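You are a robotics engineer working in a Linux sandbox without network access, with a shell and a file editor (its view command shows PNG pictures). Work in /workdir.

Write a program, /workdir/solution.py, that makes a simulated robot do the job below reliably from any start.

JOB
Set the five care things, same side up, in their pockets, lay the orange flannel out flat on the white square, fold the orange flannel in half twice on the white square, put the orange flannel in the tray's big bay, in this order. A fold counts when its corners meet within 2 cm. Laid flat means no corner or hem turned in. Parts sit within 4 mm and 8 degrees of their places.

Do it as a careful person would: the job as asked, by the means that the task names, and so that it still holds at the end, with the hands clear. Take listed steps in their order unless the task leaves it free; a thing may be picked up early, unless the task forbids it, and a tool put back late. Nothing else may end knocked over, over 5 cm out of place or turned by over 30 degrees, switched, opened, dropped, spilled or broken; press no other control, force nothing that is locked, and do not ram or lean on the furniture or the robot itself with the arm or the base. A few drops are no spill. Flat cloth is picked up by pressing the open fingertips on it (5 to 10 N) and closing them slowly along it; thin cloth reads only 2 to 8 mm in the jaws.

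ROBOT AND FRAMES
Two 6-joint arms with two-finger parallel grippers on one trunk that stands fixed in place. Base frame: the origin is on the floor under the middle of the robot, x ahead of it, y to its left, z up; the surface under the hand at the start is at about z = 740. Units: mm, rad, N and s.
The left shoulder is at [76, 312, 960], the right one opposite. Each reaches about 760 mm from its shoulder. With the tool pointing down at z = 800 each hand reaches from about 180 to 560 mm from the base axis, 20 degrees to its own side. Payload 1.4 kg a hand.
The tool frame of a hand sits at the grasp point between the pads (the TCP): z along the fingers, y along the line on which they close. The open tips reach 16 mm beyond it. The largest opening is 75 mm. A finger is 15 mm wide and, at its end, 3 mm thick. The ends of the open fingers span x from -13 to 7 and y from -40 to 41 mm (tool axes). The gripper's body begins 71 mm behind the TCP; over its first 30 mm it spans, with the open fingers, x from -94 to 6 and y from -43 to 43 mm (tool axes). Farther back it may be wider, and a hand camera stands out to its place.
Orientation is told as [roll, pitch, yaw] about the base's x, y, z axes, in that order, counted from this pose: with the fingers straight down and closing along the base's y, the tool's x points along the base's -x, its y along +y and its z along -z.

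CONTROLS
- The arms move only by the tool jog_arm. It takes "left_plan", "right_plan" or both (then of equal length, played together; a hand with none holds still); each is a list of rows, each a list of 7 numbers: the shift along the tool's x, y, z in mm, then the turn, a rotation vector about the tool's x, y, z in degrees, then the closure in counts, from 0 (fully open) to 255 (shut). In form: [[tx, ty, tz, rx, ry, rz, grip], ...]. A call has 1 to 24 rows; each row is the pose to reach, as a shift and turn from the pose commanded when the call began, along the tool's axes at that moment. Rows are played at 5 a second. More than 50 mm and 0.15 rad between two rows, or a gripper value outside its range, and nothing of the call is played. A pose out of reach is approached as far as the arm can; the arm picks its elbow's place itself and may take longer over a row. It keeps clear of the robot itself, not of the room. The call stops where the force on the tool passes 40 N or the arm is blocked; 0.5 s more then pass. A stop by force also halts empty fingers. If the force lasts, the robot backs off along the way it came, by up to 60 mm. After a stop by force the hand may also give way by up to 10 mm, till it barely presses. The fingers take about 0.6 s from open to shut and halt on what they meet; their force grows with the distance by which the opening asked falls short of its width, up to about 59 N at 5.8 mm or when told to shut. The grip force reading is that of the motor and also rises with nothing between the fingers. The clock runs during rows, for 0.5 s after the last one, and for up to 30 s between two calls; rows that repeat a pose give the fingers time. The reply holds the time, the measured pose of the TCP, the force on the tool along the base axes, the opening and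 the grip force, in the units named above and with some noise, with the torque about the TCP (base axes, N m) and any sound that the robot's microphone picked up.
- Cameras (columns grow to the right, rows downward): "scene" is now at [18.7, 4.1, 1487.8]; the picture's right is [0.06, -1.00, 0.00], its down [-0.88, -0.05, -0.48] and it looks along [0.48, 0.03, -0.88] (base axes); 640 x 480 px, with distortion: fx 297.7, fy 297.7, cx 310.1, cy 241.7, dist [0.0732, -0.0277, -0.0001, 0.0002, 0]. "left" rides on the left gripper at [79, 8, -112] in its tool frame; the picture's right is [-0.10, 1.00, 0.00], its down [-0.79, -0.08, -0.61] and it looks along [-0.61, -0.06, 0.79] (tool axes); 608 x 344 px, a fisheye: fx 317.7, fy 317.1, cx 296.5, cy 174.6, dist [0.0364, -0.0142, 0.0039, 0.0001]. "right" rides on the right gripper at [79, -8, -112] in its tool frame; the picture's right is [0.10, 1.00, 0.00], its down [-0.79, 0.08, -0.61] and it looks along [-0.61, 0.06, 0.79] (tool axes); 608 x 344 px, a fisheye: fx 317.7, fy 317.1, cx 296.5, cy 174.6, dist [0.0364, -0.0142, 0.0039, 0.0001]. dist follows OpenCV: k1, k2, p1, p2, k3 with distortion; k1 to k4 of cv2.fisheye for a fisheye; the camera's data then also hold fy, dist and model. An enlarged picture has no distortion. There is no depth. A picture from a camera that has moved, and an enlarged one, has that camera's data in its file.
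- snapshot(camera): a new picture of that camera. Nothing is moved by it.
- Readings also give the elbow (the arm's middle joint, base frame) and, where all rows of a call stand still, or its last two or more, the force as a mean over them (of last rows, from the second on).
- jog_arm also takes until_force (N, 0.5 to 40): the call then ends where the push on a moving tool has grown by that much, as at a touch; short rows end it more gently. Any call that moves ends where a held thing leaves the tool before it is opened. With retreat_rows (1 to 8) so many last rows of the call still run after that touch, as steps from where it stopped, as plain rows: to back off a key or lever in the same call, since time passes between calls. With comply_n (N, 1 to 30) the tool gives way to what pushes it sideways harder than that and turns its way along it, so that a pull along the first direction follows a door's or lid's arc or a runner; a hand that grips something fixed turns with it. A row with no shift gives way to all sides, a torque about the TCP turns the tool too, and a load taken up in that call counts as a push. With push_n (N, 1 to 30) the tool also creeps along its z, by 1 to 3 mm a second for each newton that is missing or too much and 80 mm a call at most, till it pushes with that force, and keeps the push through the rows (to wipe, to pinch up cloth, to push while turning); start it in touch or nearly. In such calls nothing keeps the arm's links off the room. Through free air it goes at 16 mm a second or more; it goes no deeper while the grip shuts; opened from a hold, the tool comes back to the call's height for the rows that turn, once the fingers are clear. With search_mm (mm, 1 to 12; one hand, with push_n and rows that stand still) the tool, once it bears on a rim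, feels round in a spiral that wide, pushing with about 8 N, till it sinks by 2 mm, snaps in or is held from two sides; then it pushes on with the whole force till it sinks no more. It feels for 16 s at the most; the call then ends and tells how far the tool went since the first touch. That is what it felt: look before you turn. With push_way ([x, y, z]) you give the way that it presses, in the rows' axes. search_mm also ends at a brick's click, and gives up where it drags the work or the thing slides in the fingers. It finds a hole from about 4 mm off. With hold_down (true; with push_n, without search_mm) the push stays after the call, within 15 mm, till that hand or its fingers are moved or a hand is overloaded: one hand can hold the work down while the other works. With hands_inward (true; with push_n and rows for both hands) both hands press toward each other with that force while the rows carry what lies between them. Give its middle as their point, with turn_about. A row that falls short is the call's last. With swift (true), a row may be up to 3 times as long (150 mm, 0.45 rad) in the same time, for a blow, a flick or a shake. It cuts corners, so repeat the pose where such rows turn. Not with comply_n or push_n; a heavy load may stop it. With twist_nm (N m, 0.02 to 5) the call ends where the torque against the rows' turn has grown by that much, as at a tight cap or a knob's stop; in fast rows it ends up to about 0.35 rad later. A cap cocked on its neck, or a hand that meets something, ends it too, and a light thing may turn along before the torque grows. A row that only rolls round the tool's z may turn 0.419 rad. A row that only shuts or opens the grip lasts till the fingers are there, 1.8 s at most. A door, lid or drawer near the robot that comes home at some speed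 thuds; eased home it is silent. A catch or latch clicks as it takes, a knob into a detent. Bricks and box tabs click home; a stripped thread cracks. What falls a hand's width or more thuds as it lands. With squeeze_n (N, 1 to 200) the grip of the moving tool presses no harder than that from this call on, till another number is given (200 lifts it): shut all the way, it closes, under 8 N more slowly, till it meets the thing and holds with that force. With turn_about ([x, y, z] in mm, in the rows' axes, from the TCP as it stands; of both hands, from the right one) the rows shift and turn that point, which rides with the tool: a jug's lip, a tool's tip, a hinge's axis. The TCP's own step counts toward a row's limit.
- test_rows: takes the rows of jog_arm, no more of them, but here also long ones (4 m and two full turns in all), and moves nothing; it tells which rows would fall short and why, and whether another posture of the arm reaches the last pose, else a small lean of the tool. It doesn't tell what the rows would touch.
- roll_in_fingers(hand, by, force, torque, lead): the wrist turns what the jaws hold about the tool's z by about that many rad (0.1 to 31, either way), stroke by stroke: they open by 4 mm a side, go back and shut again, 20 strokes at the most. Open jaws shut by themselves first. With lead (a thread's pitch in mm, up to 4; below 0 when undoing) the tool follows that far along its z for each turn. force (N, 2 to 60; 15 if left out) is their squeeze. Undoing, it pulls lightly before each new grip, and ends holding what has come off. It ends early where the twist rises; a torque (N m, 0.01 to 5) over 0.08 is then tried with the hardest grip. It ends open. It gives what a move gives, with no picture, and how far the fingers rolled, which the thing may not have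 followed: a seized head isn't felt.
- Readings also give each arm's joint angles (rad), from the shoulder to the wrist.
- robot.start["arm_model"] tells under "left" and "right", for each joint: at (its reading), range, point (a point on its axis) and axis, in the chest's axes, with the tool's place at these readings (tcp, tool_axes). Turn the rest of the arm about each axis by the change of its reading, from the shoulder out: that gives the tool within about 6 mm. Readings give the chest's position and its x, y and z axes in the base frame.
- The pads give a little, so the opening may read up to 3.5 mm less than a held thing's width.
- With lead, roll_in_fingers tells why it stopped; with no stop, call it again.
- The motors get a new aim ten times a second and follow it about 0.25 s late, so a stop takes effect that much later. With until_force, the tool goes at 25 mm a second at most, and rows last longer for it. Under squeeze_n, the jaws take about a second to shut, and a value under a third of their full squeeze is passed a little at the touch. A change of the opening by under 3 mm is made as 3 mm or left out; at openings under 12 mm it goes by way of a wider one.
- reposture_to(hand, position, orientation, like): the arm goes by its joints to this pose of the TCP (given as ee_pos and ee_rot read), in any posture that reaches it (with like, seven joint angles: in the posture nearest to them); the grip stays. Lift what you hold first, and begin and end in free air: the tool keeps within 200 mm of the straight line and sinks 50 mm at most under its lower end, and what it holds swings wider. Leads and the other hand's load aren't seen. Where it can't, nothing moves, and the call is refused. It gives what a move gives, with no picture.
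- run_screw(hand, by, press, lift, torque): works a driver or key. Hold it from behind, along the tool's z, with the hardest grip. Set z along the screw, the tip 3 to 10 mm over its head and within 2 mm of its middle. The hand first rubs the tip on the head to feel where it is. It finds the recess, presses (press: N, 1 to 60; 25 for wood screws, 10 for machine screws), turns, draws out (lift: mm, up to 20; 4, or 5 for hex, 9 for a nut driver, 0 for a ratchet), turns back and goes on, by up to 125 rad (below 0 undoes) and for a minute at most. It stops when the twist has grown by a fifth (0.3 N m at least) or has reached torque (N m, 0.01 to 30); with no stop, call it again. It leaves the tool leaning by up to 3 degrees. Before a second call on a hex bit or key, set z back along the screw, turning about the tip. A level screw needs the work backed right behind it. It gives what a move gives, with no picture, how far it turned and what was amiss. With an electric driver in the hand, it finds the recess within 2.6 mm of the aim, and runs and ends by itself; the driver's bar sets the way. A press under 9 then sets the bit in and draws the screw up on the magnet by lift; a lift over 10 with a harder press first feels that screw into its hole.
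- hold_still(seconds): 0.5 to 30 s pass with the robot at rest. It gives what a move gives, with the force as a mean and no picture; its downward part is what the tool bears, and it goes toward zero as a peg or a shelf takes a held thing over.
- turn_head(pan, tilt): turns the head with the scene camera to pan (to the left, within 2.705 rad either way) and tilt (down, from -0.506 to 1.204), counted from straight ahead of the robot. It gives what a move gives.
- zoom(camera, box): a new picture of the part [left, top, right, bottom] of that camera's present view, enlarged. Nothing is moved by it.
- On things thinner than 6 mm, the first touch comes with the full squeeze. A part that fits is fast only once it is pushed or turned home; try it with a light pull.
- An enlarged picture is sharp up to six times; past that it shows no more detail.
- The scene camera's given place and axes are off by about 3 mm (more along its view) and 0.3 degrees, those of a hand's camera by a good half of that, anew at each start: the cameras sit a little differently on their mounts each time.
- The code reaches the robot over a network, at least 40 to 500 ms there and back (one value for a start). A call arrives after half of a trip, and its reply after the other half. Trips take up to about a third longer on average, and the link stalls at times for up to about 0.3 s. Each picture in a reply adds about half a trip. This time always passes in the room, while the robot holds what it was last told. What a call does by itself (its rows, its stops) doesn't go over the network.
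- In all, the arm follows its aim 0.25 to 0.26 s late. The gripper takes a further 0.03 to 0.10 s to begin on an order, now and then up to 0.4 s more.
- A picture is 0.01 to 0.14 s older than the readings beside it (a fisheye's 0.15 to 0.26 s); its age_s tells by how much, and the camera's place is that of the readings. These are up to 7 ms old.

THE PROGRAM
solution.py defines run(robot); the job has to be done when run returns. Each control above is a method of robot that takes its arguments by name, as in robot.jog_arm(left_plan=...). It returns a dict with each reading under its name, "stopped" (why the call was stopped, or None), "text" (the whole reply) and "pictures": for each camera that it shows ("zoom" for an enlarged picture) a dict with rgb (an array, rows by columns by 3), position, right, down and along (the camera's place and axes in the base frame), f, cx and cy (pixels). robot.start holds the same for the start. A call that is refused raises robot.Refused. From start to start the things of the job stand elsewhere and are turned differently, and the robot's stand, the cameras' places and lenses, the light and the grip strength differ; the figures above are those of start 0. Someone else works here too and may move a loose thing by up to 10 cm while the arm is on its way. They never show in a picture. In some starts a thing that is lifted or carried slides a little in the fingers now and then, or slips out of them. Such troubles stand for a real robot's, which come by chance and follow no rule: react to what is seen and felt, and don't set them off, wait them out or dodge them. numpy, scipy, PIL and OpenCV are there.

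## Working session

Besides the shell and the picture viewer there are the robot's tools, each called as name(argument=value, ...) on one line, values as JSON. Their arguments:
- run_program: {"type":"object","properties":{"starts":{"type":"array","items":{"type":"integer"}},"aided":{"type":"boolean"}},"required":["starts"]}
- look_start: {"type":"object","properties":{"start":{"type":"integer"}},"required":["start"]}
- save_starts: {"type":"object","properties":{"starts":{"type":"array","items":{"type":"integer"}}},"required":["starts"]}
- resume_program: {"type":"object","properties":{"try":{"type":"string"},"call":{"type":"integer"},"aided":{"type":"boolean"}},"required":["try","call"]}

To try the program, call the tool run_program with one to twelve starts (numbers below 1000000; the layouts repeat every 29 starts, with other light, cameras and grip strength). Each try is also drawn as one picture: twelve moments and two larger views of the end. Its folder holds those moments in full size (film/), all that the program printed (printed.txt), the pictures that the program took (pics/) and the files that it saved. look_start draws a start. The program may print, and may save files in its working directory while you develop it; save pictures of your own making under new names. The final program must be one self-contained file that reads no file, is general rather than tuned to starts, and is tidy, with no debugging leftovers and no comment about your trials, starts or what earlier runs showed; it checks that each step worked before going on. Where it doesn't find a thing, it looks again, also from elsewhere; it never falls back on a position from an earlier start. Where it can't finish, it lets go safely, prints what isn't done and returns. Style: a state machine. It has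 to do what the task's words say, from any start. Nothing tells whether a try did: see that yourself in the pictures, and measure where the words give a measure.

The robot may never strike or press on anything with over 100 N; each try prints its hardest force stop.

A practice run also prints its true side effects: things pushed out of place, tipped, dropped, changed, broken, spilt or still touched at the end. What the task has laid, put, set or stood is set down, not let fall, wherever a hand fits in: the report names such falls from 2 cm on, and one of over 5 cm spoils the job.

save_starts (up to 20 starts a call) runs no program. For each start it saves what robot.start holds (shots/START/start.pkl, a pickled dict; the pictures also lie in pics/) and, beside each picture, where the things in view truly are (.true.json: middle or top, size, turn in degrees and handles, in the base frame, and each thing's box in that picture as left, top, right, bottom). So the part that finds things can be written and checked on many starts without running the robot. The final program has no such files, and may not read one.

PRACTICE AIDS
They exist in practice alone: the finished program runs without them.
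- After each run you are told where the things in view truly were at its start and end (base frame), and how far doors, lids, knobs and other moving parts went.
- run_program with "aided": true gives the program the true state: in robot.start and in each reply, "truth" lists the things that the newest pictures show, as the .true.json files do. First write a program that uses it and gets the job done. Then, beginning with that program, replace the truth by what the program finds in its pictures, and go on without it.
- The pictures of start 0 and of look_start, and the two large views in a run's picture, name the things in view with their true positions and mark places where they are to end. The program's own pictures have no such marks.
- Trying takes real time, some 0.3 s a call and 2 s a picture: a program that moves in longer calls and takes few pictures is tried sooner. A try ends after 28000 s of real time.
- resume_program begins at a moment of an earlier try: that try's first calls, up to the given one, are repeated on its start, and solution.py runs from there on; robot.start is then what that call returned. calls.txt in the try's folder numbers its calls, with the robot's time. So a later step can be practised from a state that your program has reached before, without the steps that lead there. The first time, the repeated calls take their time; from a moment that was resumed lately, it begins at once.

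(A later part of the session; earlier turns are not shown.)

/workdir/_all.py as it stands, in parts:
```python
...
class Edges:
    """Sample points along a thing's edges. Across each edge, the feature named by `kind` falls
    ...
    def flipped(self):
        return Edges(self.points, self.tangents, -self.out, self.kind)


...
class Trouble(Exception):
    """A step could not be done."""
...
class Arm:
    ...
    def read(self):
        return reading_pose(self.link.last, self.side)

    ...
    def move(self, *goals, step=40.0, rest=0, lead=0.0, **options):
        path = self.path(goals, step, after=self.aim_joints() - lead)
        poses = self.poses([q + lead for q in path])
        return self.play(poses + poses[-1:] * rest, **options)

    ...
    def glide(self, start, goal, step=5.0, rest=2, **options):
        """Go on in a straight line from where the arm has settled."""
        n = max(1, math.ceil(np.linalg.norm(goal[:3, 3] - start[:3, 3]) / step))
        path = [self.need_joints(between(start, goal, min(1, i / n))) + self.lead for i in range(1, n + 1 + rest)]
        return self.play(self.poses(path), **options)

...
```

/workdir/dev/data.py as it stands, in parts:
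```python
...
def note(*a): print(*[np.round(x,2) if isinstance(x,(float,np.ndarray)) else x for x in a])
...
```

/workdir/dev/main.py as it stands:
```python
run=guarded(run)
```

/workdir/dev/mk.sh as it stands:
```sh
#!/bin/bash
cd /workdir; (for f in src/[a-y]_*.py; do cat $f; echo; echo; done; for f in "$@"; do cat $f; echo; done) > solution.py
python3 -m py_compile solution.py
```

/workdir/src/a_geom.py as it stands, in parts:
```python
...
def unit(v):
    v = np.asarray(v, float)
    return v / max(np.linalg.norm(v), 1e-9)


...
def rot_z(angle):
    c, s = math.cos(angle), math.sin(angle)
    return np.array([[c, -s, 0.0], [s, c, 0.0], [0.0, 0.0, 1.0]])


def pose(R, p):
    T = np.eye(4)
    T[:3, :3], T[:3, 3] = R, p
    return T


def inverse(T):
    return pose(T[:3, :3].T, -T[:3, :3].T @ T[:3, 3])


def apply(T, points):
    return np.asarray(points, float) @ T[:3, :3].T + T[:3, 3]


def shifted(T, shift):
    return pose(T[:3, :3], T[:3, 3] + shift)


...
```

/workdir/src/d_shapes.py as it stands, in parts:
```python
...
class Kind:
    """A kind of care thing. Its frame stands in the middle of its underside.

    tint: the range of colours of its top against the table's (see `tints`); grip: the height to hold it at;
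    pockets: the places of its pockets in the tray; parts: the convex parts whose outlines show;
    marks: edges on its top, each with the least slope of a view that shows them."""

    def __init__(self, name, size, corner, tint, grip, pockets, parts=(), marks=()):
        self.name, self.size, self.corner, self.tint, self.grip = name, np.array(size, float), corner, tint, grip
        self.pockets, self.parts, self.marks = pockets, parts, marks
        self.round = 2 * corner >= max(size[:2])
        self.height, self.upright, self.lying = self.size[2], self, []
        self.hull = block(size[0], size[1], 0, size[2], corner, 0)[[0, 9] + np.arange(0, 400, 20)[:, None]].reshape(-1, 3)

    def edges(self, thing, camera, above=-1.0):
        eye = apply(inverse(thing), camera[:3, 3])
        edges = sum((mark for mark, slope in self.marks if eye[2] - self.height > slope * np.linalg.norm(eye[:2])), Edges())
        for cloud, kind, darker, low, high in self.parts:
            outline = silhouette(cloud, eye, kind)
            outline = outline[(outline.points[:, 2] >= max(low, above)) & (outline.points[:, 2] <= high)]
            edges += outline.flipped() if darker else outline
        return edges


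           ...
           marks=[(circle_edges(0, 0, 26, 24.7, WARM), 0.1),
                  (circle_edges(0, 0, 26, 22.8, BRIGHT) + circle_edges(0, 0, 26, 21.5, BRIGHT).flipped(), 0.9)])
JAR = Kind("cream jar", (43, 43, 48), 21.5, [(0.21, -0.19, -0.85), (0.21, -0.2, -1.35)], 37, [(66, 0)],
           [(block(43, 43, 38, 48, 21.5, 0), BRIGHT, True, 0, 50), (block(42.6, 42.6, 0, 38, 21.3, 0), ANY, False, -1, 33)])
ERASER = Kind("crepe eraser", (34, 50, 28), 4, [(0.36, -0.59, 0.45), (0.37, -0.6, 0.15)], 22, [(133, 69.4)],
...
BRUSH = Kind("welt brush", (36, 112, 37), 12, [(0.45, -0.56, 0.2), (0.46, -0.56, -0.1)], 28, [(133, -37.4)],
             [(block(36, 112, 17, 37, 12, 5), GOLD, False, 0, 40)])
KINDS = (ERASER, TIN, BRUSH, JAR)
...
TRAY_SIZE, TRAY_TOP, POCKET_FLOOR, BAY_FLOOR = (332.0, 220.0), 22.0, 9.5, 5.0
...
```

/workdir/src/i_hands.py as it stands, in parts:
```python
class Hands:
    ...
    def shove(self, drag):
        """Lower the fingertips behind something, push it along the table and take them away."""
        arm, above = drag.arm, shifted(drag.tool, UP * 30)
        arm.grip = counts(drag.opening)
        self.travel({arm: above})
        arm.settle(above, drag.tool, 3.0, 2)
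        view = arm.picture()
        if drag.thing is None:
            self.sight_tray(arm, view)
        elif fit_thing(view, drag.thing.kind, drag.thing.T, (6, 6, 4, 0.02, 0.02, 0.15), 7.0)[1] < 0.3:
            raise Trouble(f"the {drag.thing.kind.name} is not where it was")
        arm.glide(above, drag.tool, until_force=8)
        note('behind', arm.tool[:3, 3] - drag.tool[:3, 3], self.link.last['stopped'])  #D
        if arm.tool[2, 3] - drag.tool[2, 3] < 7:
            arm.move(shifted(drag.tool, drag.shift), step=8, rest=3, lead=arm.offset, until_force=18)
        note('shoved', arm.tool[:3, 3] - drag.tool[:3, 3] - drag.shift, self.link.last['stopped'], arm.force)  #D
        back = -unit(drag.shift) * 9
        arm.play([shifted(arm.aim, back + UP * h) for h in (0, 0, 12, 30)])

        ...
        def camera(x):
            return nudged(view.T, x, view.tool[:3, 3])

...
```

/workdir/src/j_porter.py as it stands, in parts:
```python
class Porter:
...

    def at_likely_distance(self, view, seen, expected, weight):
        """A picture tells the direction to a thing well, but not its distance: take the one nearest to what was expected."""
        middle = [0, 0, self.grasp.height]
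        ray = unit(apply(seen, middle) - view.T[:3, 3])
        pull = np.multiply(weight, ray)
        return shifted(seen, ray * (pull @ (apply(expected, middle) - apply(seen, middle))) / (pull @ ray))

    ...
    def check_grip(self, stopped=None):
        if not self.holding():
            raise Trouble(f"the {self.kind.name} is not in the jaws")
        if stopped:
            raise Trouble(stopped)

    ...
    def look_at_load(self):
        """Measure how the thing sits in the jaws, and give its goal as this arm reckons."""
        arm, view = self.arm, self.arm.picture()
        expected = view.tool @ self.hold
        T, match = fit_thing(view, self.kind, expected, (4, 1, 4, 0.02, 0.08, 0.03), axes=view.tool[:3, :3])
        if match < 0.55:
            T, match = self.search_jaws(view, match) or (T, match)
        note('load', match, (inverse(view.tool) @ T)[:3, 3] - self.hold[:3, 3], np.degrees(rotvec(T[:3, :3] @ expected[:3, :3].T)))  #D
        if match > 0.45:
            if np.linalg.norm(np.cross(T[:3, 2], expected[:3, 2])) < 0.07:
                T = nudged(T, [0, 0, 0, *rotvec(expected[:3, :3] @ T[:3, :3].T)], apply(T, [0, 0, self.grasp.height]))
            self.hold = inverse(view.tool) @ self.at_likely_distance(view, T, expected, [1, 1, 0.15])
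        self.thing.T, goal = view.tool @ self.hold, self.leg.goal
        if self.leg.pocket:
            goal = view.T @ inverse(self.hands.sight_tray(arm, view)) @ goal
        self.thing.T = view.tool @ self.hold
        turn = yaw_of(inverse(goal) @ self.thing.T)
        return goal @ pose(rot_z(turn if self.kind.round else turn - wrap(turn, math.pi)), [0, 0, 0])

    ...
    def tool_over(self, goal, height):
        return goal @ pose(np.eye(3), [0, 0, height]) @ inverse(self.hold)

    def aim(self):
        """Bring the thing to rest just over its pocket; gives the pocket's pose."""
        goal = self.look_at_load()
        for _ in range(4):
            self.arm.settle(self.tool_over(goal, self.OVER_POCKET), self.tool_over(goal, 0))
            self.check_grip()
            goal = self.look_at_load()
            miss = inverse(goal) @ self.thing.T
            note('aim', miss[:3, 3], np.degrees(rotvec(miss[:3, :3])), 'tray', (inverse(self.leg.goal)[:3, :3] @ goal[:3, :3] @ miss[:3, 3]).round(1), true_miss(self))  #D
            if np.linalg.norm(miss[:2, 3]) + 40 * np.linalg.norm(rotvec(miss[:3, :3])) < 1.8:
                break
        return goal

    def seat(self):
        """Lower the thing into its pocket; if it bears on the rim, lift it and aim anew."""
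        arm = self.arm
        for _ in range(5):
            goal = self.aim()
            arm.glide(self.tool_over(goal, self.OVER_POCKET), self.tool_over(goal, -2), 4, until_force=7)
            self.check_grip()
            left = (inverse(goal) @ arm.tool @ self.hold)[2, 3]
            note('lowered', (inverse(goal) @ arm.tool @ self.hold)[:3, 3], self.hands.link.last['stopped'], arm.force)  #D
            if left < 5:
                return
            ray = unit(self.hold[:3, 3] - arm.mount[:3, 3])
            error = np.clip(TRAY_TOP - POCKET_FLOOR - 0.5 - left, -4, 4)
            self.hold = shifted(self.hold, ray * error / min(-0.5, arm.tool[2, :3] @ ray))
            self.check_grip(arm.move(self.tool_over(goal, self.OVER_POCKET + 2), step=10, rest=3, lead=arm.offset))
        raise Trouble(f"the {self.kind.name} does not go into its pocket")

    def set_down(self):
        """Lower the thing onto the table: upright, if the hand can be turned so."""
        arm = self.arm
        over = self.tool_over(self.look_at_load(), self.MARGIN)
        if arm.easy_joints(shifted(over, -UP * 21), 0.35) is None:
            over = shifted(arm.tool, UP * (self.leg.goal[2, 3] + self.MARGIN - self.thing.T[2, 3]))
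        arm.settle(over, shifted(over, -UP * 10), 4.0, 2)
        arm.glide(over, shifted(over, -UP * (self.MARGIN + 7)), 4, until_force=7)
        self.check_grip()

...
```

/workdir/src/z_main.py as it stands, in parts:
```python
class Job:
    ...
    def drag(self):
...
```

View /workdir/v/o.png

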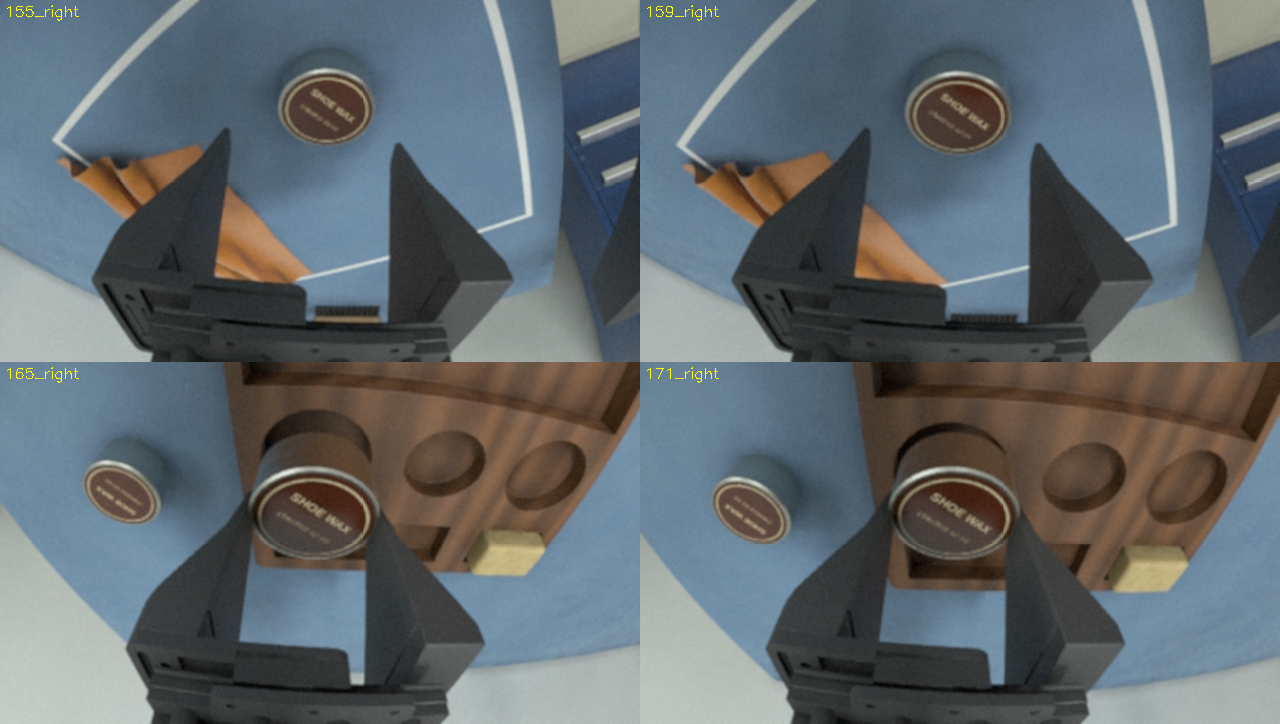

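```bash
cd /workdir && python3 - <<'E'
import re
def sub(f,a,b,n=1):
    s=open(f).read(); assert a in s,(f,a); open(f,'w').write(s.replace(a,b,n))
sub('src/d_shapes.py','''if eye[2] - self.height > slope * np.linalg.norm(eye[:2])), Edges())''','''if eye[2] - self.height > slope * aside), Edges())''')
sub('src/d_shapes.py','''        eye = apply(inverse(thing), camera[:3, 3])
        edges = sum((mark''','''        eye = apply(inverse(thing), camera[:3, 3])
        aside = np.linalg.norm(eye[:2]) - 65
        edges = sum((mark''')
sub('src/d_shapes.py','''    marks: edges on its top, each with the least slope of a view that shows them."""

    def __init__(self, name, size, corner, tint, grip, pockets, parts=(), marks=()):''','''    marks: edges on its top, each with the least slope of a distant view that shows them;
    ranging: how far to trust the distance that its size in a picture gives (0 to 1)."""

    def __init__(self, name, size, corner, tint, grip, pockets, parts=(), marks=(), ranging=0.0):''')
sub('src/d_shapes.py','self.pockets, self.parts, self.marks = pockets, parts, marks','self.pockets, self.parts, self.marks, self.ranging = pockets, parts, marks, ranging')
sub('src/d_shapes.py','BRIGHT).flipped(), 0.9)])','BRIGHT).flipped(), 0.9)], ranging=0.4)')
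sub('src/d_shapes.py','ANY, False, -1, 33)])','ANY, False, -1, 33)],\n           ranging=0.7)')
sub('src/d_shapes.py','GOLD, False, 0, 40)])','GOLD, False, 0, 40)], ranging=0.7)')
sub('src/j_porter.py','''    def at_likely_distance(self, view, seen, expected, weight):
        """A picture tells the direction to a thing well, but not its distance: take the one nearest to what was expected."""
        middle = [0, 0, self.grasp.height]
        ray = unit(apply(seen, middle) - view.T[:3, 3])
        pull = np.multiply(weight, ray)
        return shifted(seen, ray * (pull @ (apply(expected, middle) - apply(seen, middle))) / (pull @ ray))''','''    def at_likely_distance(self, view, seen, expected, weight, trust=0.0):
        """A picture tells the direction to a thing better than its distance: blend that with what was expected."""
        middle = [0, 0, self.grasp.height]
        ray = unit(apply(seen, middle) - view.T[:3, 3])
        pull = np.multiply(weight, ray)
        error = (pull @ (apply(expected, middle) - apply(seen, middle))) / (pull @ ray)
        return shifted(seen, ray * (error - trust * np.clip(error, -8, 8)))''')
sub('src/j_porter.py','''self.at_likely_distance(view, T, expected, [1, 1, 0.15])''','''self.at_likely_distance(view, T, expected, [1, 1, 0.15], trust)''')
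sub('src/j_porter.py','''        if match > 0.45:
''','''        if match > 0.45:
            trust = self.kind.ranging * (match > 0.62)
''')
s=open('src/j_porter.py').read()
a=s.index('    def seat(self):'); b=s.index('    def set_down(self):')
s=s[:a]+'''    def lower(self, goal, height, force):
        """Lower the thing from this height toward its pocket's floor; gives the height that is left."""
        arm = self.arm
        arm.glide(self.tool_over(goal, height), self.tool_over(goal, -2), 4, until_force=force)
        self.check_grip()
        note('lowered', (inverse(goal) @ arm.tool @ self.hold)[:3, 3], bool(self.hands.link.last['stopped']), arm.force)  #D
        return (inverse(goal) @ arm.tool @ self.hold)[2, 3]

    def seat(self):
        """Lower the thing into its pocket; if it bears on the rim, lift it and aim anew, a little to one side."""
        arm, rim = self.arm, TRAY_TOP - POCKET_FLOOR
        for aside in ((0, 0), (0, 0), (1.8, 0), (-1.8, 0), (0, 1.8), (0, -1.8)):
            goal = self.aim(rot_z(self.heading) @ [*aside, 0])
            left = self.lower(goal, self.OVER_POCKET, 9)
            if 4 < left < rim + 1:
                left = self.lower(goal, left, 12)
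            if left < rim - 5:
                return
            self.check_grip(arm.move(self.tool_over(goal, self.OVER_POCKET + 2), step=10, rest=3, lead=arm.offset))
        raise Trouble(f"the {self.kind.name} does not go into its pocket")

'''+s[b:]
s=s.replace('''    def aim(self):
        """Bring the thing to rest just over its pocket; gives the pocket's pose."""
        goal = self.look_at_load()''','''    def aim(self, aside):
        """Bring the thing to rest just over its pocket; gives the pose to lower it to."""
        goal = shifted(self.look_at_load(), aside)''').replace('''            goal = self.look_at_load()
            miss''','''            goal = shifted(self.look_at_load(), aside)
            miss''')
open('src/j_porter.py','w').write(s)
sub('src/i_hands.py','lead=arm.offset, until_force=18)','lead=arm.offset, until_force=18 if drag.thing else 32)')
E
cat src/f_scene.py; sed -n 1,50p src/a_geom.py | grep -n "def " ; sed -n '/^class View/,$p' src/a_geom.py
```

```text
def table_colour(view, otherwise=None):
    """The log colour of the blue table in a picture, if it shows enough of it."""
    colours = np.log(view.rgb[::3, ::3].reshape(-1, 3) + 4.0)
    blue = colours[(colours[:, 2] - colours[:, 0] > 0.25) & (colours[:, 1] > 3.4)]
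    return np.median(blue, 0) if len(blue) > 1500 or otherwise is None else otherwise


def tints(view):
    """Red against green, blue against green and brightness, as logs, less those of the table."""
    if not hasattr(view, "tints"):
        c = np.log(cv2.GaussianBlur(view.rgb.astype(np.float32), (0, 0), 0.7) + 4) - np.float32(view.table)
        view.tints = np.dstack([c[..., 0] - c[..., 1], c[..., 2] - c[..., 1], c[..., 1]])
    return view.tints


def likeness(colours, tint, spread=(0.08, 0.09, 0.3)):
    """How near colours are to a range of tints, given by its two ends."""
    first, last = np.float32(tint) / np.float32(spread)
    off, span = colours / np.float32(spread) - first, last - first
    off = off - np.clip(off @ span / (span @ span), 0, 1)[..., None] * span
    return np.exp(-0.5 * (off ** 2).sum(-1))


def cloth_mask(view, grow=0):
    colours = tints(view)
    mask = (colours[..., 0] > 0.6) & (colours[..., 1] < -0.68) & (colours[..., 0] - colours[..., 1] > 1.32)
    return cv2.dilate(np.uint8(mask) * 255, np.ones((2 * grow + 1,) * 2))


def ground_grid(low, high, z, step):
    x, y = np.meshgrid(np.arange(low[0], high[0], step), np.arange(low[1], high[1], step), indexing="ij")
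    return np.dstack([x, y, np.full_like(x, z)])


def from_above(view, image, grid):
    """What an image of the view shows at the points of a grid; nought where they are out of sight."""
    pixels = view.project(grid)
    seen = view.inside(pixels, 0) & ((grid - view.T[:3, 3]) @ view.T[:3, 2] > 0)
    values = sample(image, pixels)
    values[~seen] = 0
    return values


def best_places(image, grid, size, corner, yaws, count, band=(-np.inf, -1.0), ring=(3.0, 11.0)):
    """Where a rounded rectangle is best filled (in a band of distances from its outline) and ringed by nothing."""
    step = grid[1, 0, 0] - grid[0, 0, 0]
    half = step * math.ceil((math.hypot(*size[:2]) / 2 + ring[1]) / step)
    patch = ground_grid((-half, -half), (half + step / 2, half + step / 2), 0, step)
    scores = []
    for yaw in yaws:
        d = plan_distance(patch @ rot_z(yaw), size, corner)
        inner, outer = (d > band[0]) & (d < band[1]), (d > ring[0]) & (d < ring[1])
        kernel = np.float32(inner / inner.sum() - 0.8 * outer / outer.sum())
        scores.append(cv2.filter2D(image, -1, kernel, borderType=cv2.BORDER_CONSTANT))
    score, turn, places = np.max(scores, 0), np.argmax(scores, 0), []
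    for _ in range(count):
        i = np.unravel_index(score.argmax(), score.shape)
        places.append((float(score[i]), grid[i][0], grid[i][1], yaws[turn[i]]))
        score[np.linalg.norm(grid - grid[i], axis=-1) < max(size[:2]) * 0.6] = -1
    return places


def likely_places(view, kind, low, high, count, base=0.0, step=2.0):
    """Poses within a region at which the picture has the colour and shape of the kind's top."""
    grid = ground_grid(low, high, TABLE + base + kind.height - 2, step)
    image = likeness(from_above(view, tints(view), grid), kind.tint)
    yaws = [0.0] if kind.round else np.arange(0, math.pi, math.pi / 24)
    return [flat_pose(x, y, yaw, TABLE + base)
            for score, x, y, yaw in best_places(image, grid, kind.size - 3, kind.corner - 1.5, yaws, count) if score > 0.06]


def fit_thing(view, kind, guess, spread=(6, 6, 0.01, 1e-4, 1e-4, 0.15), reach=5.0, above=-1.0, axes=np.eye(3)):
    """Fit a thing's pose to a picture; gives the pose and how well it matches (0 to 1).
    spread: how far it may be off the guess, along and about the given axes."""
    scale = view.f[0] / np.linalg.norm(guess[:3, 3] - view.T[:3, 3])
    reaches = [max(1.0, scale * reach * share) for share in (1, 0.7, 0.5, 0.3, 0.2, 0.12, 0.1)]
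    views = [(view, lambda thing, camera: kind.edges(thing, camera, above), getattr(view, "hidden", None))]
    middle = apply(guess, [0, 0, kind.grip])
    x, _, share, count = fit_edges(views, lambda x, i: (nudged(guess, x, middle), view.T), np.zeros(6),
                                   lambda x: (x.reshape(2, 3) @ axes).ravel() / spread, reaches)
    T = nudged(guess, x, middle)
    top = ground_grid((-0.3, -0.3), (0.31, 0.31), 1, 0.1).reshape(-1, 3) * kind.size
    colour = np.median(from_above(view, tints(view), apply(T, top)), 0)
    shade = 1.5 if view.model == "fisheye" else 0.45
    tint = min(1.0, 2 * float(likeness(colour, kind.tint, (0.13, 0.13, shade))))
    return T, share * tint * min(1.0, count / 25)


class Head:
    """The scene camera."""

    TABLE_LOW, TABLE_HIGH = (190.0, -720.0), (900.0, 720.0)

    def __init__(self, link):
        self.link, self.error, self.wide = link, np.eye(4), None

    def overview(self):
        self.wide = View(self.link.call("snapshot", camera="scene")["pictures"]["scene"])
        self.wide.T = self.error @ self.wide.T
        self.wide.table = table_colour(self.wide)
        return self.wide

    def close_up(self, points):
        """An enlarged picture that shows all these points."""
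        pixels = self.wide.project(np.asarray(points, float))
        low, high = pixels.min(0), pixels.max(0)
        half = min(79, math.ceil(max(14, *((high - low) / [8, 6] + 1)))) * np.array([4, 3])
        middle = np.clip((low + high) / 2, half, [640, 480] - half).round()
        box = [int(v) for v in (*(middle - half), *(middle + half))]
        view = View(self.link.call("zoom", camera="scene", box=box)["pictures"]["zoom"])
        view.T, view.table = self.error @ view.T, self.wide.table
        return view

    def close_up_of(self, T, size, margin=20):
        return self.close_up(apply(T, [[x * (size[0] / 2 + margin), y * (size[1] / 2 + margin), 10]
                                       for x in (-1, 1) for y in (-1, 1)]))

    def guess_tray(self):
        grid = ground_grid(self.TABLE_LOW, self.TABLE_HIGH, TABLE + 14, 5.0)
        image = likeness(from_above(self.wide, tints(self.wide), grid), TRAY_TINT, (0.09, 0.12, 0.5))
        _, x, y, yaw = best_places(image, grid, TRAY_SIZE, 8, np.radians(np.arange(0, 180, 3.0)), 1, ring=(5, 25))[0]
        return flat_pose(x, y, yaw)

    def guess_square(self):
        grid = ground_grid(self.TABLE_LOW, self.TABLE_HIGH, TABLE, 4.0)
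        bright = cv2.morphologyEx(np.log(self.wide.rgb.min(2) + np.float32(4)), cv2.MORPH_TOPHAT, np.ones((7, 7)))
        image = np.minimum(from_above(self.wide, bright, grid), 0.5)
        size = (SQUARE_OUTER, SQUARE_OUTER)
        _, x, y, yaw = best_places(image, grid, size, 0, np.radians(np.arange(-45, 45, 2.5)), 1, (-9, 2), (8, 16))[0]
        return flat_pose(x, y, yaw)

    @staticmethod
    def fit_flat(view, model, guess, reaches=(16, 12, 8, 6, 4, 3, 2, 1.5, 1), hidden=None):
        start = np.array([guess[0, 3], guess[1, 3], yaw_of(guess)])
        x, _, share, _ = fit_edges([(view, model, hidden)], lambda x, i: (flat_pose(*x), view.T), start,
                                   lambda x: (x - start) / [20, 20, 0.2], reaches)
        return flat_pose(*x), share

    def find_tray(self):
        """The tray's pose, how well it matches, and the picture it was fitted in."""
        guess = self.guess_tray()
        view = self.close_up_of(guess, TRAY_SIZE, 30)
        fits = [self.fit_flat(view, tray_edges, guess @ pose(rot_z(turn), [0, 0, 0])) for turn in (0, math.pi)]
        return (*max(fits, key=lambda fit: fit[1]), view)

    def tape_edges(self, square, _):
        """The tape's edges, but for those behind the robot's own platform."""
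        return TAPE[apply(square, TAPE.points)[:, 0] > self.TABLE_LOW[0] + 5]

    def find_square(self):
        guess = self.guess_square()
        view = self.close_up_of(guess, (SQUARE_OUTER, SQUARE_OUTER), 30)
        view.hidden = cloth_mask(view, 3)
        fits = [self.fit_flat(view, self.tape_edges, shifted(guess, [x, 0, 0]), (6, 4, 3, 2, 1.5, 1), view.hidden)
                for x in (0, -7, 7, -14, 14, -21, 21)]
        return (*max(fits, key=lambda fit: fit[1]), view)

    def find_fixtures(self):
        """The poses of the tray and of the square, or None. Their known sizes correct the camera's tilt and height."""
        self.overview()
        tray, tray_share, tray_view = self.find_tray()
        square, square_share, square_view = self.find_square()
        note('fixtures', tray[:2, 3], tray_share, square[:2, 3], math.degrees(yaw_of(square)), square_share)  #D
        if tray_share < 0.45 or square_share < 0.45:
            return None
        views = [(tray_view, tray_edges, None), (square_view, self.tape_edges, square_view.hidden)]
        start = np.array([*tray[:2, 3], yaw_of(tray), *square[:2, 3], yaw_of(square), 0, 0, 0])
        pivot = (tray[:3, 3] + square[:3, 3]) / 2

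        def camera_error(x):
            return nudged(np.eye(4), [0, 0, x[6], x[7], x[8], 0], pivot)

        x = fit_edges(views, lambda x, i: (flat_pose(*x[3 * i:3 * i + 3]), camera_error(x) @ views[i][0].T), start,
                      lambda x: (x - start) / [10, 10, 0.1, 10, 10, 0.1, 4, 0.005, 0.005], (2, 1.5, 1, 1))[0]
        self.error = camera_error(x) @ self.error
        note('camera', x[:2], x[3:5], math.degrees(x[5]), x[6], np.degrees(x[7:]))  #D
        return flat_pose(*x[:3]), flat_pose(*x[3:6])
16:def unit(v):
21:def rot(vector):
25:def rotvec(matrix):
29:def rot_z(angle):
34:def pose(R, p):
40:def inverse(T):
44:def apply(T, points):
48:def shifted(T, shift):
class View:
    """A picture with its camera: T takes camera axes (right, down, along) to the base frame."""

    def __init__(self, picture, T=None):
        self.picture = picture
        self.rgb = np.ascontiguousarray(picture["rgb"])
        self.f = np.array([picture["f"], picture.get("fy", picture["f"])], float)
        self.c = np.array([picture["cx"], picture["cy"]], float)
        self.model = picture.get("model")
        self.dist = np.asarray(picture.get("dist", []), float)
        if T is None:
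            u, _, vt = np.linalg.svd(np.array([picture["right"], picture["down"], picture["along"]], float).T)
            T = pose(u @ vt, picture["position"])
        self.T = T

    def project(self, points, T=None):
        T = self.T if T is None else T
        q = (np.asarray(points, float) - T[:3, 3]) @ T[:3, :3]
        if self.model == "fisheye":
            r = np.maximum(np.hypot(q[..., 0], q[..., 1]), 1e-9)
            a = np.minimum(np.arctan2(r, q[..., 2]), 1.6)
            k, s = self.dist, a * a
            n = q[..., :2] * (a * (1 + s * (k[0] + s * (k[1] + s * (k[2] + s * k[3])))) / r)[..., None]
        else:
            n = q[..., :2] / np.maximum(q[..., 2:], 1e-3)
            if self.model == "radial":
                k, s = self.dist, np.minimum((n * n).sum(-1), 2.2)
                x, y = n[..., 0], n[..., 1]
                g = 1 + s * (k[0] + s * (k[1] + s * k[4]))
                n = np.stack([x * g + 2 * k[2] * x * y + k[3] * (s + 2 * x * x),
                              y * g + k[2] * (s + 2 * y * y) + 2 * k[3] * x * y], -1)
        return n * self.f + self.c

    def rays(self, pixels):
        n = (np.asarray(pixels, float) - self.c) / self.f
        r = np.maximum(np.linalg.norm(n, axis=-1), 1e-9)
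        k, a = self.dist, r.copy()
        if self.model == "fisheye":
            for _ in range(8):
                s = a * a
                a = r / (1 + s * (k[0] + s * (k[1] + s * (k[2] + s * k[3]))))
            d = np.concatenate([n * (np.sin(a) / r)[..., None], np.cos(a)[..., None]], -1)
        else:
            if self.model == "radial":
                for _ in range(8):
                    s = a * a
                    a = r / (1 + s * (k[0] + s * (k[1] + s * k[4])))
            d = np.concatenate([n * (a / r)[..., None], np.ones_like(r)[..., None]], -1)
        return d @ self.T[:3, :3].T

    def on_plane(self, pixels, z):
        d = self.rays(pixels)
        return self.T[:3, 3] + d * ((z - self.T[2, 3]) / np.minimum(d[..., 2:], -1e-6))

    def inside(self, pixels, margin=2):
        h, w = self.rgb.shape[:2]
        return ((pixels[..., 0] >= margin) & (pixels[..., 0] <= w - 1 - margin)
                & (pixels[..., 1] >= margin) & (pixels[..., 1] <= h - 1 - margin))
```

```bash
cd /workdir && dev/mk.sh dev/log0.py src/z_main.py dev/main.py && sed -n '49,56p;71,84p;99,103p;144,147p;157,166p;241p;288,301p;363,366p;389,395p;430,446p;495,557p' dev/logger.py; grep -n "def tool_axes" -A6 src/b_kin.py
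```

```text
def together(link,goals,step=30,rest=0,grips=None,**o):
    n=max(len(a.path(g,step)) for a,g in goals.items())
    plans={}
    for a,g in goals.items():
        k=max(1,math.ceil(n/len(g)))
        ps=[a.kin.forward(q) for q in a.path(g,step,k)]
        plans[a]=(ps+ps[-1:]*rest,None)
    return play(link,plans,**o)
    def drag(s,strokes,push=4,opening=8):
        tilt={a:a.least_tilt([P(p,0),P(q,0)],y) for a,(p,q,y) in strokes.items()}
        G=lambda a,k,z:tips_at(P(strokes[a][k],z),strokes[a][2],tilt[a])
        for a in strokes: a.grip=counts(opening)
        together(s.link,{a:[G(a,0,70)] for a in strokes},step=45)
        together(s.link,{a:[G(a,0,5)] for a in strokes},step=15,rest=2)
        play(s.link,{a:([a.aim]*6,None) for a in strokes},push_n=push)
        together(s.link,{a:[G(a,1,tip(a)[2]-TABLE)] for a in strokes},step=8,rest=3,push_n=push)
        for a in strokes: st(a,'drag')
        together(s.link,{a:[tips_at(tip(a)+[0,0,70],strokes[a][2],tilt[a])] for a in strokes},step=15)
    def flatten(s):
        C=s.look(); u=unit(C[3]-C[0]); w=np.cross(u,UP); L,R=s.L,s.R
        s.drag({L:(C[3]-18*u+18*w,s.sq+[-107,107,0],0),R:(C[0]+18*u+18*w,s.sq+[-107,-107,0],.4)})
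        park(L,R)
def flat2(b):
    L,R=b.L,b.R
    b.flatten(); C=b.look()
    m=C.mean(0); ins=lambda i,d:C[i]+unit(m-C[i])*d
    b.drag({L:(ins(2,45),ins(2,25),-0.6),R:(ins(0,45),ins(0,20),0.9)}); park(L,R); return b.look()
D=math.radians
def G(p,z,yaw,tilt=0,lean=0):
    Rm=tool_axes(yaw,tilt,lean); return pose(Rm,np.array([p[0],p[1],TABLE+z])-Rm@TIP)
def dirv(a): return np.array([math.cos(a),math.sin(a),0])
def least_lean(a,p,z,yaw,tilt,sign):
    for l in range(0,44,4):
        if a.comfortable(G(p,z,yaw,tilt,sign*D(l))): return sign*D(l)
    return sign*D(43)
def release(b,arms,rel=30):
    play(b.link,{a:([a.aim]*6,list(np.linspace(255,counts(rel),4))+[counts(rel)]*2) for a in arms})
def fold1(b,C,op=70,ins=15,phi=140,length=122,slack=0):
    L,R,link=b.L,b.R,b.link
    r,l=(C[0]+C[1])/2,(C[2]+C[3])/2; u=unit(l-r); a=math.atan2(u[1],u[0]); m=(r+l)/2; h=np.linalg.norm(l-r)/2-ins
    off={R:0,L:-math.pi}; sg={R:-1,L:1}
ARC=((0,1),(.22,.92),(.44,.77),(.66,.53),(.85,.26),(1,0))
def outline(v,z=741.):
    m=(features(v)[...,0]>0.17).astype(np.uint8)
    hid=getattr(v,'hidden',None)
    if hid is not None: m[hid>0]=0
    cs=cv2.findContours(m,cv2.RETR_EXTERNAL,cv2.CHAIN_APPROX_NONE)[0]
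    c=np.vstack([c[:,0] for c in cs if len(c)>80]).astype(float)
    keep=v.inside(c,3)
    if hid is not None: keep&=sample(cv2.dilate(hid,np.ones((7,7),np.uint8)),c)==0
    return v.on_plane(c[keep],z)
def edge_near(v,p,out,half=38,z=741.):
    Q=outline(v,z)-p; t=np.cross(out,UP); s,d=Q@t,Q@out
    k=(np.abs(s)<half)&(np.abs(d)<30)
    c=np.polyfit(s[k],d[k],1); note('edge',c,int(k.sum()),np.std(d[k]-np.polyval(c,s[k])))
    return p+out*c[1], unit(out-t*c[0])
def strip_frame(C):
    r,l=(C[0]+C[1])/2,(C[2]+C[3])/2; u=unit((l-r)*[1,1,0]); return P((r+l)/2,0),u,np.cross(u,UP),np.linalg.norm(l-r)/2
def frame_at(p,z,y):
    z=unit(z); y=unit(y-z*(y@z)); Rm=np.stack([np.cross(y,z),y,z],1); return pose(Rm,p-Rm@TIP)
def pinch1(a,p,yaw,t,op=55,F=7,rows=16,lean=0):
    a.grip=counts(op); a.move(G(p,50,yaw,t,lean)); a.move(G(p,12,yaw,t,lean),step=10,rest=3)
    T=pose(a.aim[:3,:3],a.aim[:3,3]+(P(p,0)-tip(a))*[.8,.8,0]); o=dict(push_n=F,push_way=downway(a))
    a.play([T]*7,**o); note('pressed',a.side,tip(a)-P(p,0),a.force,a.link.last[a.side+'_ft_torque'],'dz',a.tool[2,1]*op)
    r=a.play([a.aim]*(rows+4),[counts(op)]*2+list(np.linspace(counts(op),255,rows))+[255]*2,**o)
    if r: note('stop',a.opening); a.play([a.aim]*6,list(np.linspace(counts(a.opening),255,4))+[255]*2,**o)
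    note('pinched',tip(a)-P(p,0),a.opening)
def fold1k(b,C,op=55,ins=15,phi=85,length=122,stretch=5,run=150,cx=400,F=10,lean=45,keep=True):
    L,R,link=b.L,b.R,b.link
    r,l=(C[0]+C[1])/2,(C[2]+C[3])/2; u=unit((l-r)*[1,1,0]); a=math.atan2(u[1],u[0]); m=(r+l)/2; h=np.linalg.norm(l-r)/2-ins
    sg={R:-1,L:1}
    t={R:R.least_tilt([P(m-h*u,z) for z in (0,135)],a,least=.25),L:-.1}
    pinch1(R,m-h*u,a,t[R],op,F); C=b.look(); l=(C[2]+C[3])/2
    pinch1(L,l-(ins+4)*u,a,t[L],op,F); C=b.look()
    note('lengths',[round(np.linalg.norm((C[i]-tip(k))[:2])) for i,k in ((0,R),(1,R),(2,L),(3,L))])
    h=np.linalg.norm(tip(L)-tip(R))/2; m=(tip(L)+tip(R))/2
    def at(k,c,ang,z,tilt,le=0):
        p=c+sg[k]*(h+stretch/2)*dirv(ang); return G(p,z,ang,tilt,least_lean(k,p,z,ang,tilt,-1) if k is R else min(-le,least_lean(k,p,z,ang,tilt,-1)))
    carry(link,{k:[at(k,m,a,150,t[k])] for k in sg},step=14,rest=1)
    phi=D(phi); w=dirv(phi-math.pi/2); end=P([cx,b.sq[1]],0); top=end+w*run; t1={R:.25,L:0}
    carry(link,{k:[at(k,m+(top-m)*s,a+(phi-a)*s,150,t[k]+(t1[k]-t[k])*s) for s in np.linspace(.2,1,5)] for k in sg},step=14,rest=4)
    carry(link,{k:[at(k,top-w*run*s,phi,8+(length+3-8)*z,t1[k],D(lean)*s) for s,z in ARC] for k in sg},step=10,rest=2)
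    release(b,[R]); R.move(at(R,end-w*10,phi,60,t1[R]),step=10)
    park(R); C=b.look(); u=dirv(phi); note('gaps1 u,w',np.array([[d@u,d@w] for d in (C[1]-C[0],C[2]-C[3])]).round()); return C
def pinchb(b,spots,t,op=55,F=10,rows=16):
    link=b.link
    for a in spots: a.grip=counts(op)
    together(link,{a:[G(p,60,y,t)] for a,(p,y) in spots.items()},step=45)
    together(link,{a:[G(p,13,y,t)] for a,(p,y) in spots.items()},step=10,rest=3)
    T={a:pose(a.aim[:3,:3],a.aim[:3,3]+(P(p,0)-tip(a))*[.8,.8,0]) for a,(p,y) in spots.items()}
    o=dict(push_n=F,push_way=downway(b.R))
    play(link,{a:([T[a]]*7,None) for a in spots},**o)
    for a,(p,y) in spots.items(): note('pressed',a.side,tip(a)-P(p,0),a.force,'dz',a.tool[2,1]*op)
    r=play(link,{a:([a.aim]*(rows+4),[counts(op)]*2+list(np.linspace(counts(op),255,rows))+[255]*2) for a in spots},**o)
    for _ in range(2):
        if r: note('stop',[a.opening for a in spots]); r=play(link,{a:([a.aim]*6,list(np.linspace(counts(a.opening),255,4))+[255]*2) for a in spots},**o)
    for a,(p,y) in spots.items(): note('pinched',tip(a)-P(p,0),a.opening)
def scoop(p,z,heading,dep,op,s):
    """lower fingertip at p,z; tool heading, depression dep; s: sign of tool y that is the upper finger"""
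    h=dirv(heading); zt=h*math.cos(dep)-UP*math.sin(dep); up=h*math.sin(dep)+UP*math.cos(dep)
    return frame_at(P(p,z)+up*op/2,zt,s*up)
def zip_page(b,C,ins=22,hem=48,op=24,dep=45,z=5,over=0,endlean=10,slack=3,rel=True):
    A,link=b.L,b.link
    m,u,w,h=strip_frame(C); aw=math.atan2(w[1],w[0]); dep=D(dep)
    s=np.sign(A.tool[:3,1]@(w+UP)); p0=P(tip(A),0)
    corner=P((C[2]+C[3])/2,0); p1=corner-u*ins+w*((p0-corner)@w); p2=corner-u*ins-w*hem
    ps=[A.kin.forward(A.joints_for(scoop(p0,z,aw,dep,o,s))) for o in np.linspace(3,op,4)]
    A.play(ps+ps[-1:],[counts(o) for o in np.linspace(3,op,4)]+[counts(op)])
    A.move(*[scoop(p0+(p1-p0)*k,z,aw-k*math.pi/2,dep,op,s) for k in np.linspace(0,1,5)[1:]],step=16,rest=1); b.look(); b.snap(A)
    A.move(scoop(p2,z,aw-math.pi/2,dep,op,s),step=6,rest=2); C=b.look(); b.snap(A); note('after zip',C[2]-C[3],P((C[2]+C[3])/2,0)-corner)
    ps=[A.kin.forward(A.joints_for(scoop(p2,z,aw-math.pi/2,dep,o,s))) for o in np.linspace(op,3,5)]
    A.play(ps+ps[-1:]*2,[counts(o) for o in np.linspace(op,0,5)]+[255]*2); note('clamp',A.opening); C=b.look(); b.snap(A)
    checkpoint(b,'zip'); return turn_page(b,C,s,over=over,endlean=endlean,slack=slack,rel=rel)
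def turn_page(b,C,s,over=0,endlean=10,slack=3,rel=True,side=0):
    A=b.L; m,u,w,h=strip_frame(C); d=-u; p=P(tip(A),0); r=(m-p)@d; c=p+d*r; ad=math.atan2(d[1],d[0]); note('r',r,h,(m-p)@w)
    def at(k):
        th=k*math.pi; rr=r-slack*math.sin(th)
        return scoop(c-d*rr*math.cos(th)+(d*over+w*side)*k,6+6*k+rr*math.sin(th),ad,D(45+(45+endlean)*min(1,k*1.3)),3,s)
    k0=0
    for k in (.5,1):
        A.move(*[at(x) for x in np.arange(k,k0+.01,-.0625)[::-1]],step=14,rest=2); k0=k; C=b.look()
    b.snap(A); gaps('held',C,d); b.extra=(d,w)
    if rel:
        release(b,[A],16); T=A.tool
        A.move(pose(T[:3,:3],T[:3,3]+d*30+UP*22),step=8); A.move(pose(T[:3,:3],T[:3,3]+d*20+UP*90)); park(A); C=b.look(); gaps('gaps2',C,d)
    return C
def hold(a,p,yaw,tilt,lean,F=3):
    a.grip=255; a.move(G(p,60,yaw,tilt,lean)); a.move(G(p,18,yaw,tilt,lean),step=10,rest=2)
    a.play([a.aim]*8,push_n=F,push_way=downway(a),hold_down=True); note('hold',tip(a)-P(p,0),a.force)
def unhold(a):
    T=a.tool; a.move(lowered(T,-25),step=8); a.move(lowered(T,-80)); park(a)
def under(b,edge,h,op=40,dep=42,z=3,depth=25,s=1,rise=0):
    A=b.R; ah=math.atan2(h[1],h[0]); dep=D(dep); A.grip=counts(op)
    A.move(scoop(edge-h*20,60,ah,dep,op,s)); A.move(scoop(edge-h*18,10,ah,dep,op,s),step=10,rest=2)
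    A.move(scoop(edge-h*15,z,ah,dep,op,s),step=4,rest=2); note('low',A.force,tip(A))
    for k in (.4,1):
        A.move(scoop(edge+h*depth*k,z+rise*(k<1),ah,dep,op,s),step=4,rest=2); C=b.look(); b.snap(A)
    ps=[A.kin.forward(A.joints_for(scoop(edge+h*depth,z,ah,dep,o,s))) for o in np.linspace(op,5,7)]
    A.play(ps+ps[-1:]*2,[counts(o) for o in np.linspace(op,0,7)]+[255]*2); note('clamp',A.opening); C=b.look(); b.snap(A); gaps('clamped',C,h)
def to_bay(b,bay,head,s=-1,dep=62,lift=135,run=110,inset=38,endz=16,hang=115):
    A=b.R; bay=P(bay,0); z0=A.tool[:3,2]; h0=math.atan2(z0[1],z0[0]); p=P(tip(A),0); h=dirv(head); dep=D(dep)
    A.move(scoop(p+dirv(h0)*5,40,h0,D(48),4,s),scoop(p+dirv(h0)*30,90,h0,D(52),4,s),scoop(p+dirv(h0)*40,lift,h0,D(52),4,s),step=12,rest=2); C=b.look(); gaps('hang',C,dirv(h0)); note('z',C[:,2])
    q=bay-h*inset
    A.move(scoop(q+h*run,lift+10,head,D(48),4,s),step=20,rest=4); C=b.look(bay); gaps('hang',C,h); note('at',(C-tip(A))@h,C[:,2])
    A.move(*[scoop(q+h*run*(1-k),endz+(hang-endz)*z,head,D(48)+(dep-D(48))*k,4,s) for k,z in ARC],step=10,rest=2); C=b.look(bay); gaps('held',C,h)
    release(b,[A],22); T=A.tool
    A.move(pose(T[:3,:3],T[:3,3]-h*22+UP*24),step=8); A.move(pose(T[:3,:3],T[:3,3]-h*30+UP*90)); park(A); C=b.look(bay); gaps('gaps3',C,h); return C
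77:def tool_axes(yaw, tilt=0.0, lean=0.0):
78-    """Fingers down, turned by yaw, then pointed forward by tilt and to the left by lean."""
79-    return rot_z(yaw) @ rot([lean, 0, 0]) @ rot([0, -tilt, 0]) @ TOOL_DOWN
```

run_program(starts=[15,16,25], aided=true)

```text
start 15: the program ran to its end; ended at 954 s after 447 calls; force stops 0; side effects: none; picture: runs/047_start15/film.png
truly, at the start (base frame, mm): wooden care tray middle [622.0, -261.0, 751.0], turned 1.0 degrees; small wax tin middle [664.0, 293.0, 753.0], turned 147.0 degrees; crepe eraser middle [370.0, -285.0, 754.0], turned 175.0 degrees; small wax tin middle [589.0, -452.0, 753.0], turned -141.0 degrees; cream jar middle [394.0, 445.0, 764.0], turned 52.0 degrees; welt brush middle [529.0, 436.0, 758.0], turned -124.0 degrees; orange flannel middle [541.0, 135.0, 749.0], its own corners [[448.0, 49.0, 741.0], [583.0, -20.0, 743.0], [638.0, 222.0, 741.0], [496.0, 286.0, 741.0]], 57% lying open; white square top [397.0, 130.0, 740.0], turned -90.0 degrees; tray's big bay top [556.0, -262.0, 745.0], turned 1.0 degrees
truly, at the end (base frame, mm): wooden care tray middle [420.0, -266.0, 751.0], turned 0.0 degrees; small wax tin middle [488.0, -334.0, 762.0], turned 48.0 degrees; crepe eraser middle [553.0, -196.0, 763.0], turned -180.0 degrees; small wax tin middle [487.0, -197.0, 762.0], turned -113.0 degrees; cream jar middle [485.0, -266.0, 773.0], turned -68.0 degrees; welt brush middle [554.0, -303.0, 767.0], turned 0.0 degrees; orange flannel middle [539.0, 134.0, 750.0], its own corners [[448.0, 49.0, 741.0], [583.0, -20.0, 743.0], [638.0, 224.0, 741.0], [498.0, 284.0, 741.0]], 57% lying open; white square top [397.0, 130.0, 740.0], turned -90.0 degrees;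 tray's big bay top [354.0, -266.0, 745.0], turned 0.0 degrees
Not done: set the care things in their pockets; lay the flannel out flat; fold the flannel once; fold the flannel again; put the flannel in the bay (too many tries).

start 16: the program ran to its end; ended at 571 s after 277 calls; force stops 0; side effects: none; picture: runs/047_start16/film.png
truly, at the start (base frame, mm): wooden care tray middle [472.0, -304.0, 751.0], turned 179.0 degrees; small wax tin middle [686.0, 302.0, 753.0], turned 58.0 degrees; crepe eraser middle [498.0, -505.0, 754.0], turned -74.0 degrees; small wax tin middle [791.0, -205.0, 753.0], turned 15.0 degrees; cream jar middle [474.0, 386.0, 764.0], turned -41.0 degrees; welt brush middle [599.0, 476.0, 758.0], turned 63.0 degrees; orange flannel middle [550.0, 122.0, 749.0], its own corners [[471.0, 23.0, 741.0], [616.0, -24.0, 743.0], [632.0, 222.0, 741.0], [481.0, 264.0, 741.0]], 56% lying open; white square top [447.0, 130.0, 740.0], turned -90.0 degrees; tray's big bay top [538.0, -304.0, 745.0], turned 179.0 degrees
truly, at the end (base frame, mm): wooden care tray middle [472.0, -304.0, 751.0], turned 179.0 degrees; small wax tin middle [404.0, -371.0, 762.0], turned -42.0 degrees; crepe eraser middle [339.0, -373.0, 763.0], turned -1.0 degrees; small wax tin middle [406.0, -235.0, 762.0], turned 12.0 degrees; cream jar middle [407.0, -303.0, 773.0], turned -153.0 degrees; welt brush middle [339.0, -266.0, 767.0], turned 179.0 degrees; orange flannel middle [548.0, 121.0, 750.0], its own corners [[471.0, 23.0, 741.0], [616.0, -24.0, 743.0], [629.0, 226.0, 741.0], [482.0, 262.0, 741.0]], 56% lying open; white square top [447.0, 130.0, 740.0], turned -90.0 degrees; tray's big bay top [538.0, -304.0, 745.0],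 turned 179.0 degrees

start 25: the program ran to its end; ended at 547 s after 285 calls; force stops 0; side effects: none; picture: runs/047_start25/film.png
truly, at the start (base frame, mm): wooden care tray middle [444.0, -216.0, 751.0], turned -8.0 degrees; small wax tin middle [413.0, 343.0, 753.0], turned -32.0 degrees; crepe eraser middle [432.0, -399.0, 754.0], turned -62.0 degrees; small wax tin middle [366.0, -511.0, 753.0], turned 172.0 degrees; cream jar middle [503.0, 371.0, 764.0], turned 113.0 degrees; welt brush middle [638.0, 272.0, 758.0], turned 12.0 degrees; orange flannel middle [491.0, 135.0, 749.0], its own corners [[398.0, 49.0, 741.0], [533.0, -20.0, 743.0], [588.0, 222.0, 741.0], [446.0, 286.0, 741.0]], 57% lying open; white square top [347.0, 130.0, 740.0], turned -90.0 degrees; tray's big bay top [378.0, -208.0, 745.0], turned -8.0 degrees
truly, at the end (base frame, mm): wooden care tray middle [444.0, -216.0, 751.0], turned -8.0 degrees; small wax tin middle [499.0, -293.0, 762.0], turned -175.0 degrees; crepe eraser middle [585.0, -166.0, 763.0], turned -8.0 degrees; small wax tin middle [518.0, -157.0, 762.0], turned -135.0 degrees; cream jar middle [508.0, -225.0, 773.0], turned 13.0 degrees; welt brush middle [569.0, -271.0, 767.0], turned -7.0 degrees; orange flannel middle [490.0, 135.0, 749.0], its own corners [[398.0, 49.0, 741.0], [531.0, -20.0, 743.0], [588.0, 222.0, 741.0], [447.0, 285.0, 741.0]], 58% lying open; white square top [347.0, 130.0, 740.0], turned -90.0 degrees; tray's big bay top [378.0, -208.0, 745.0], turned -8.0 degrees
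```

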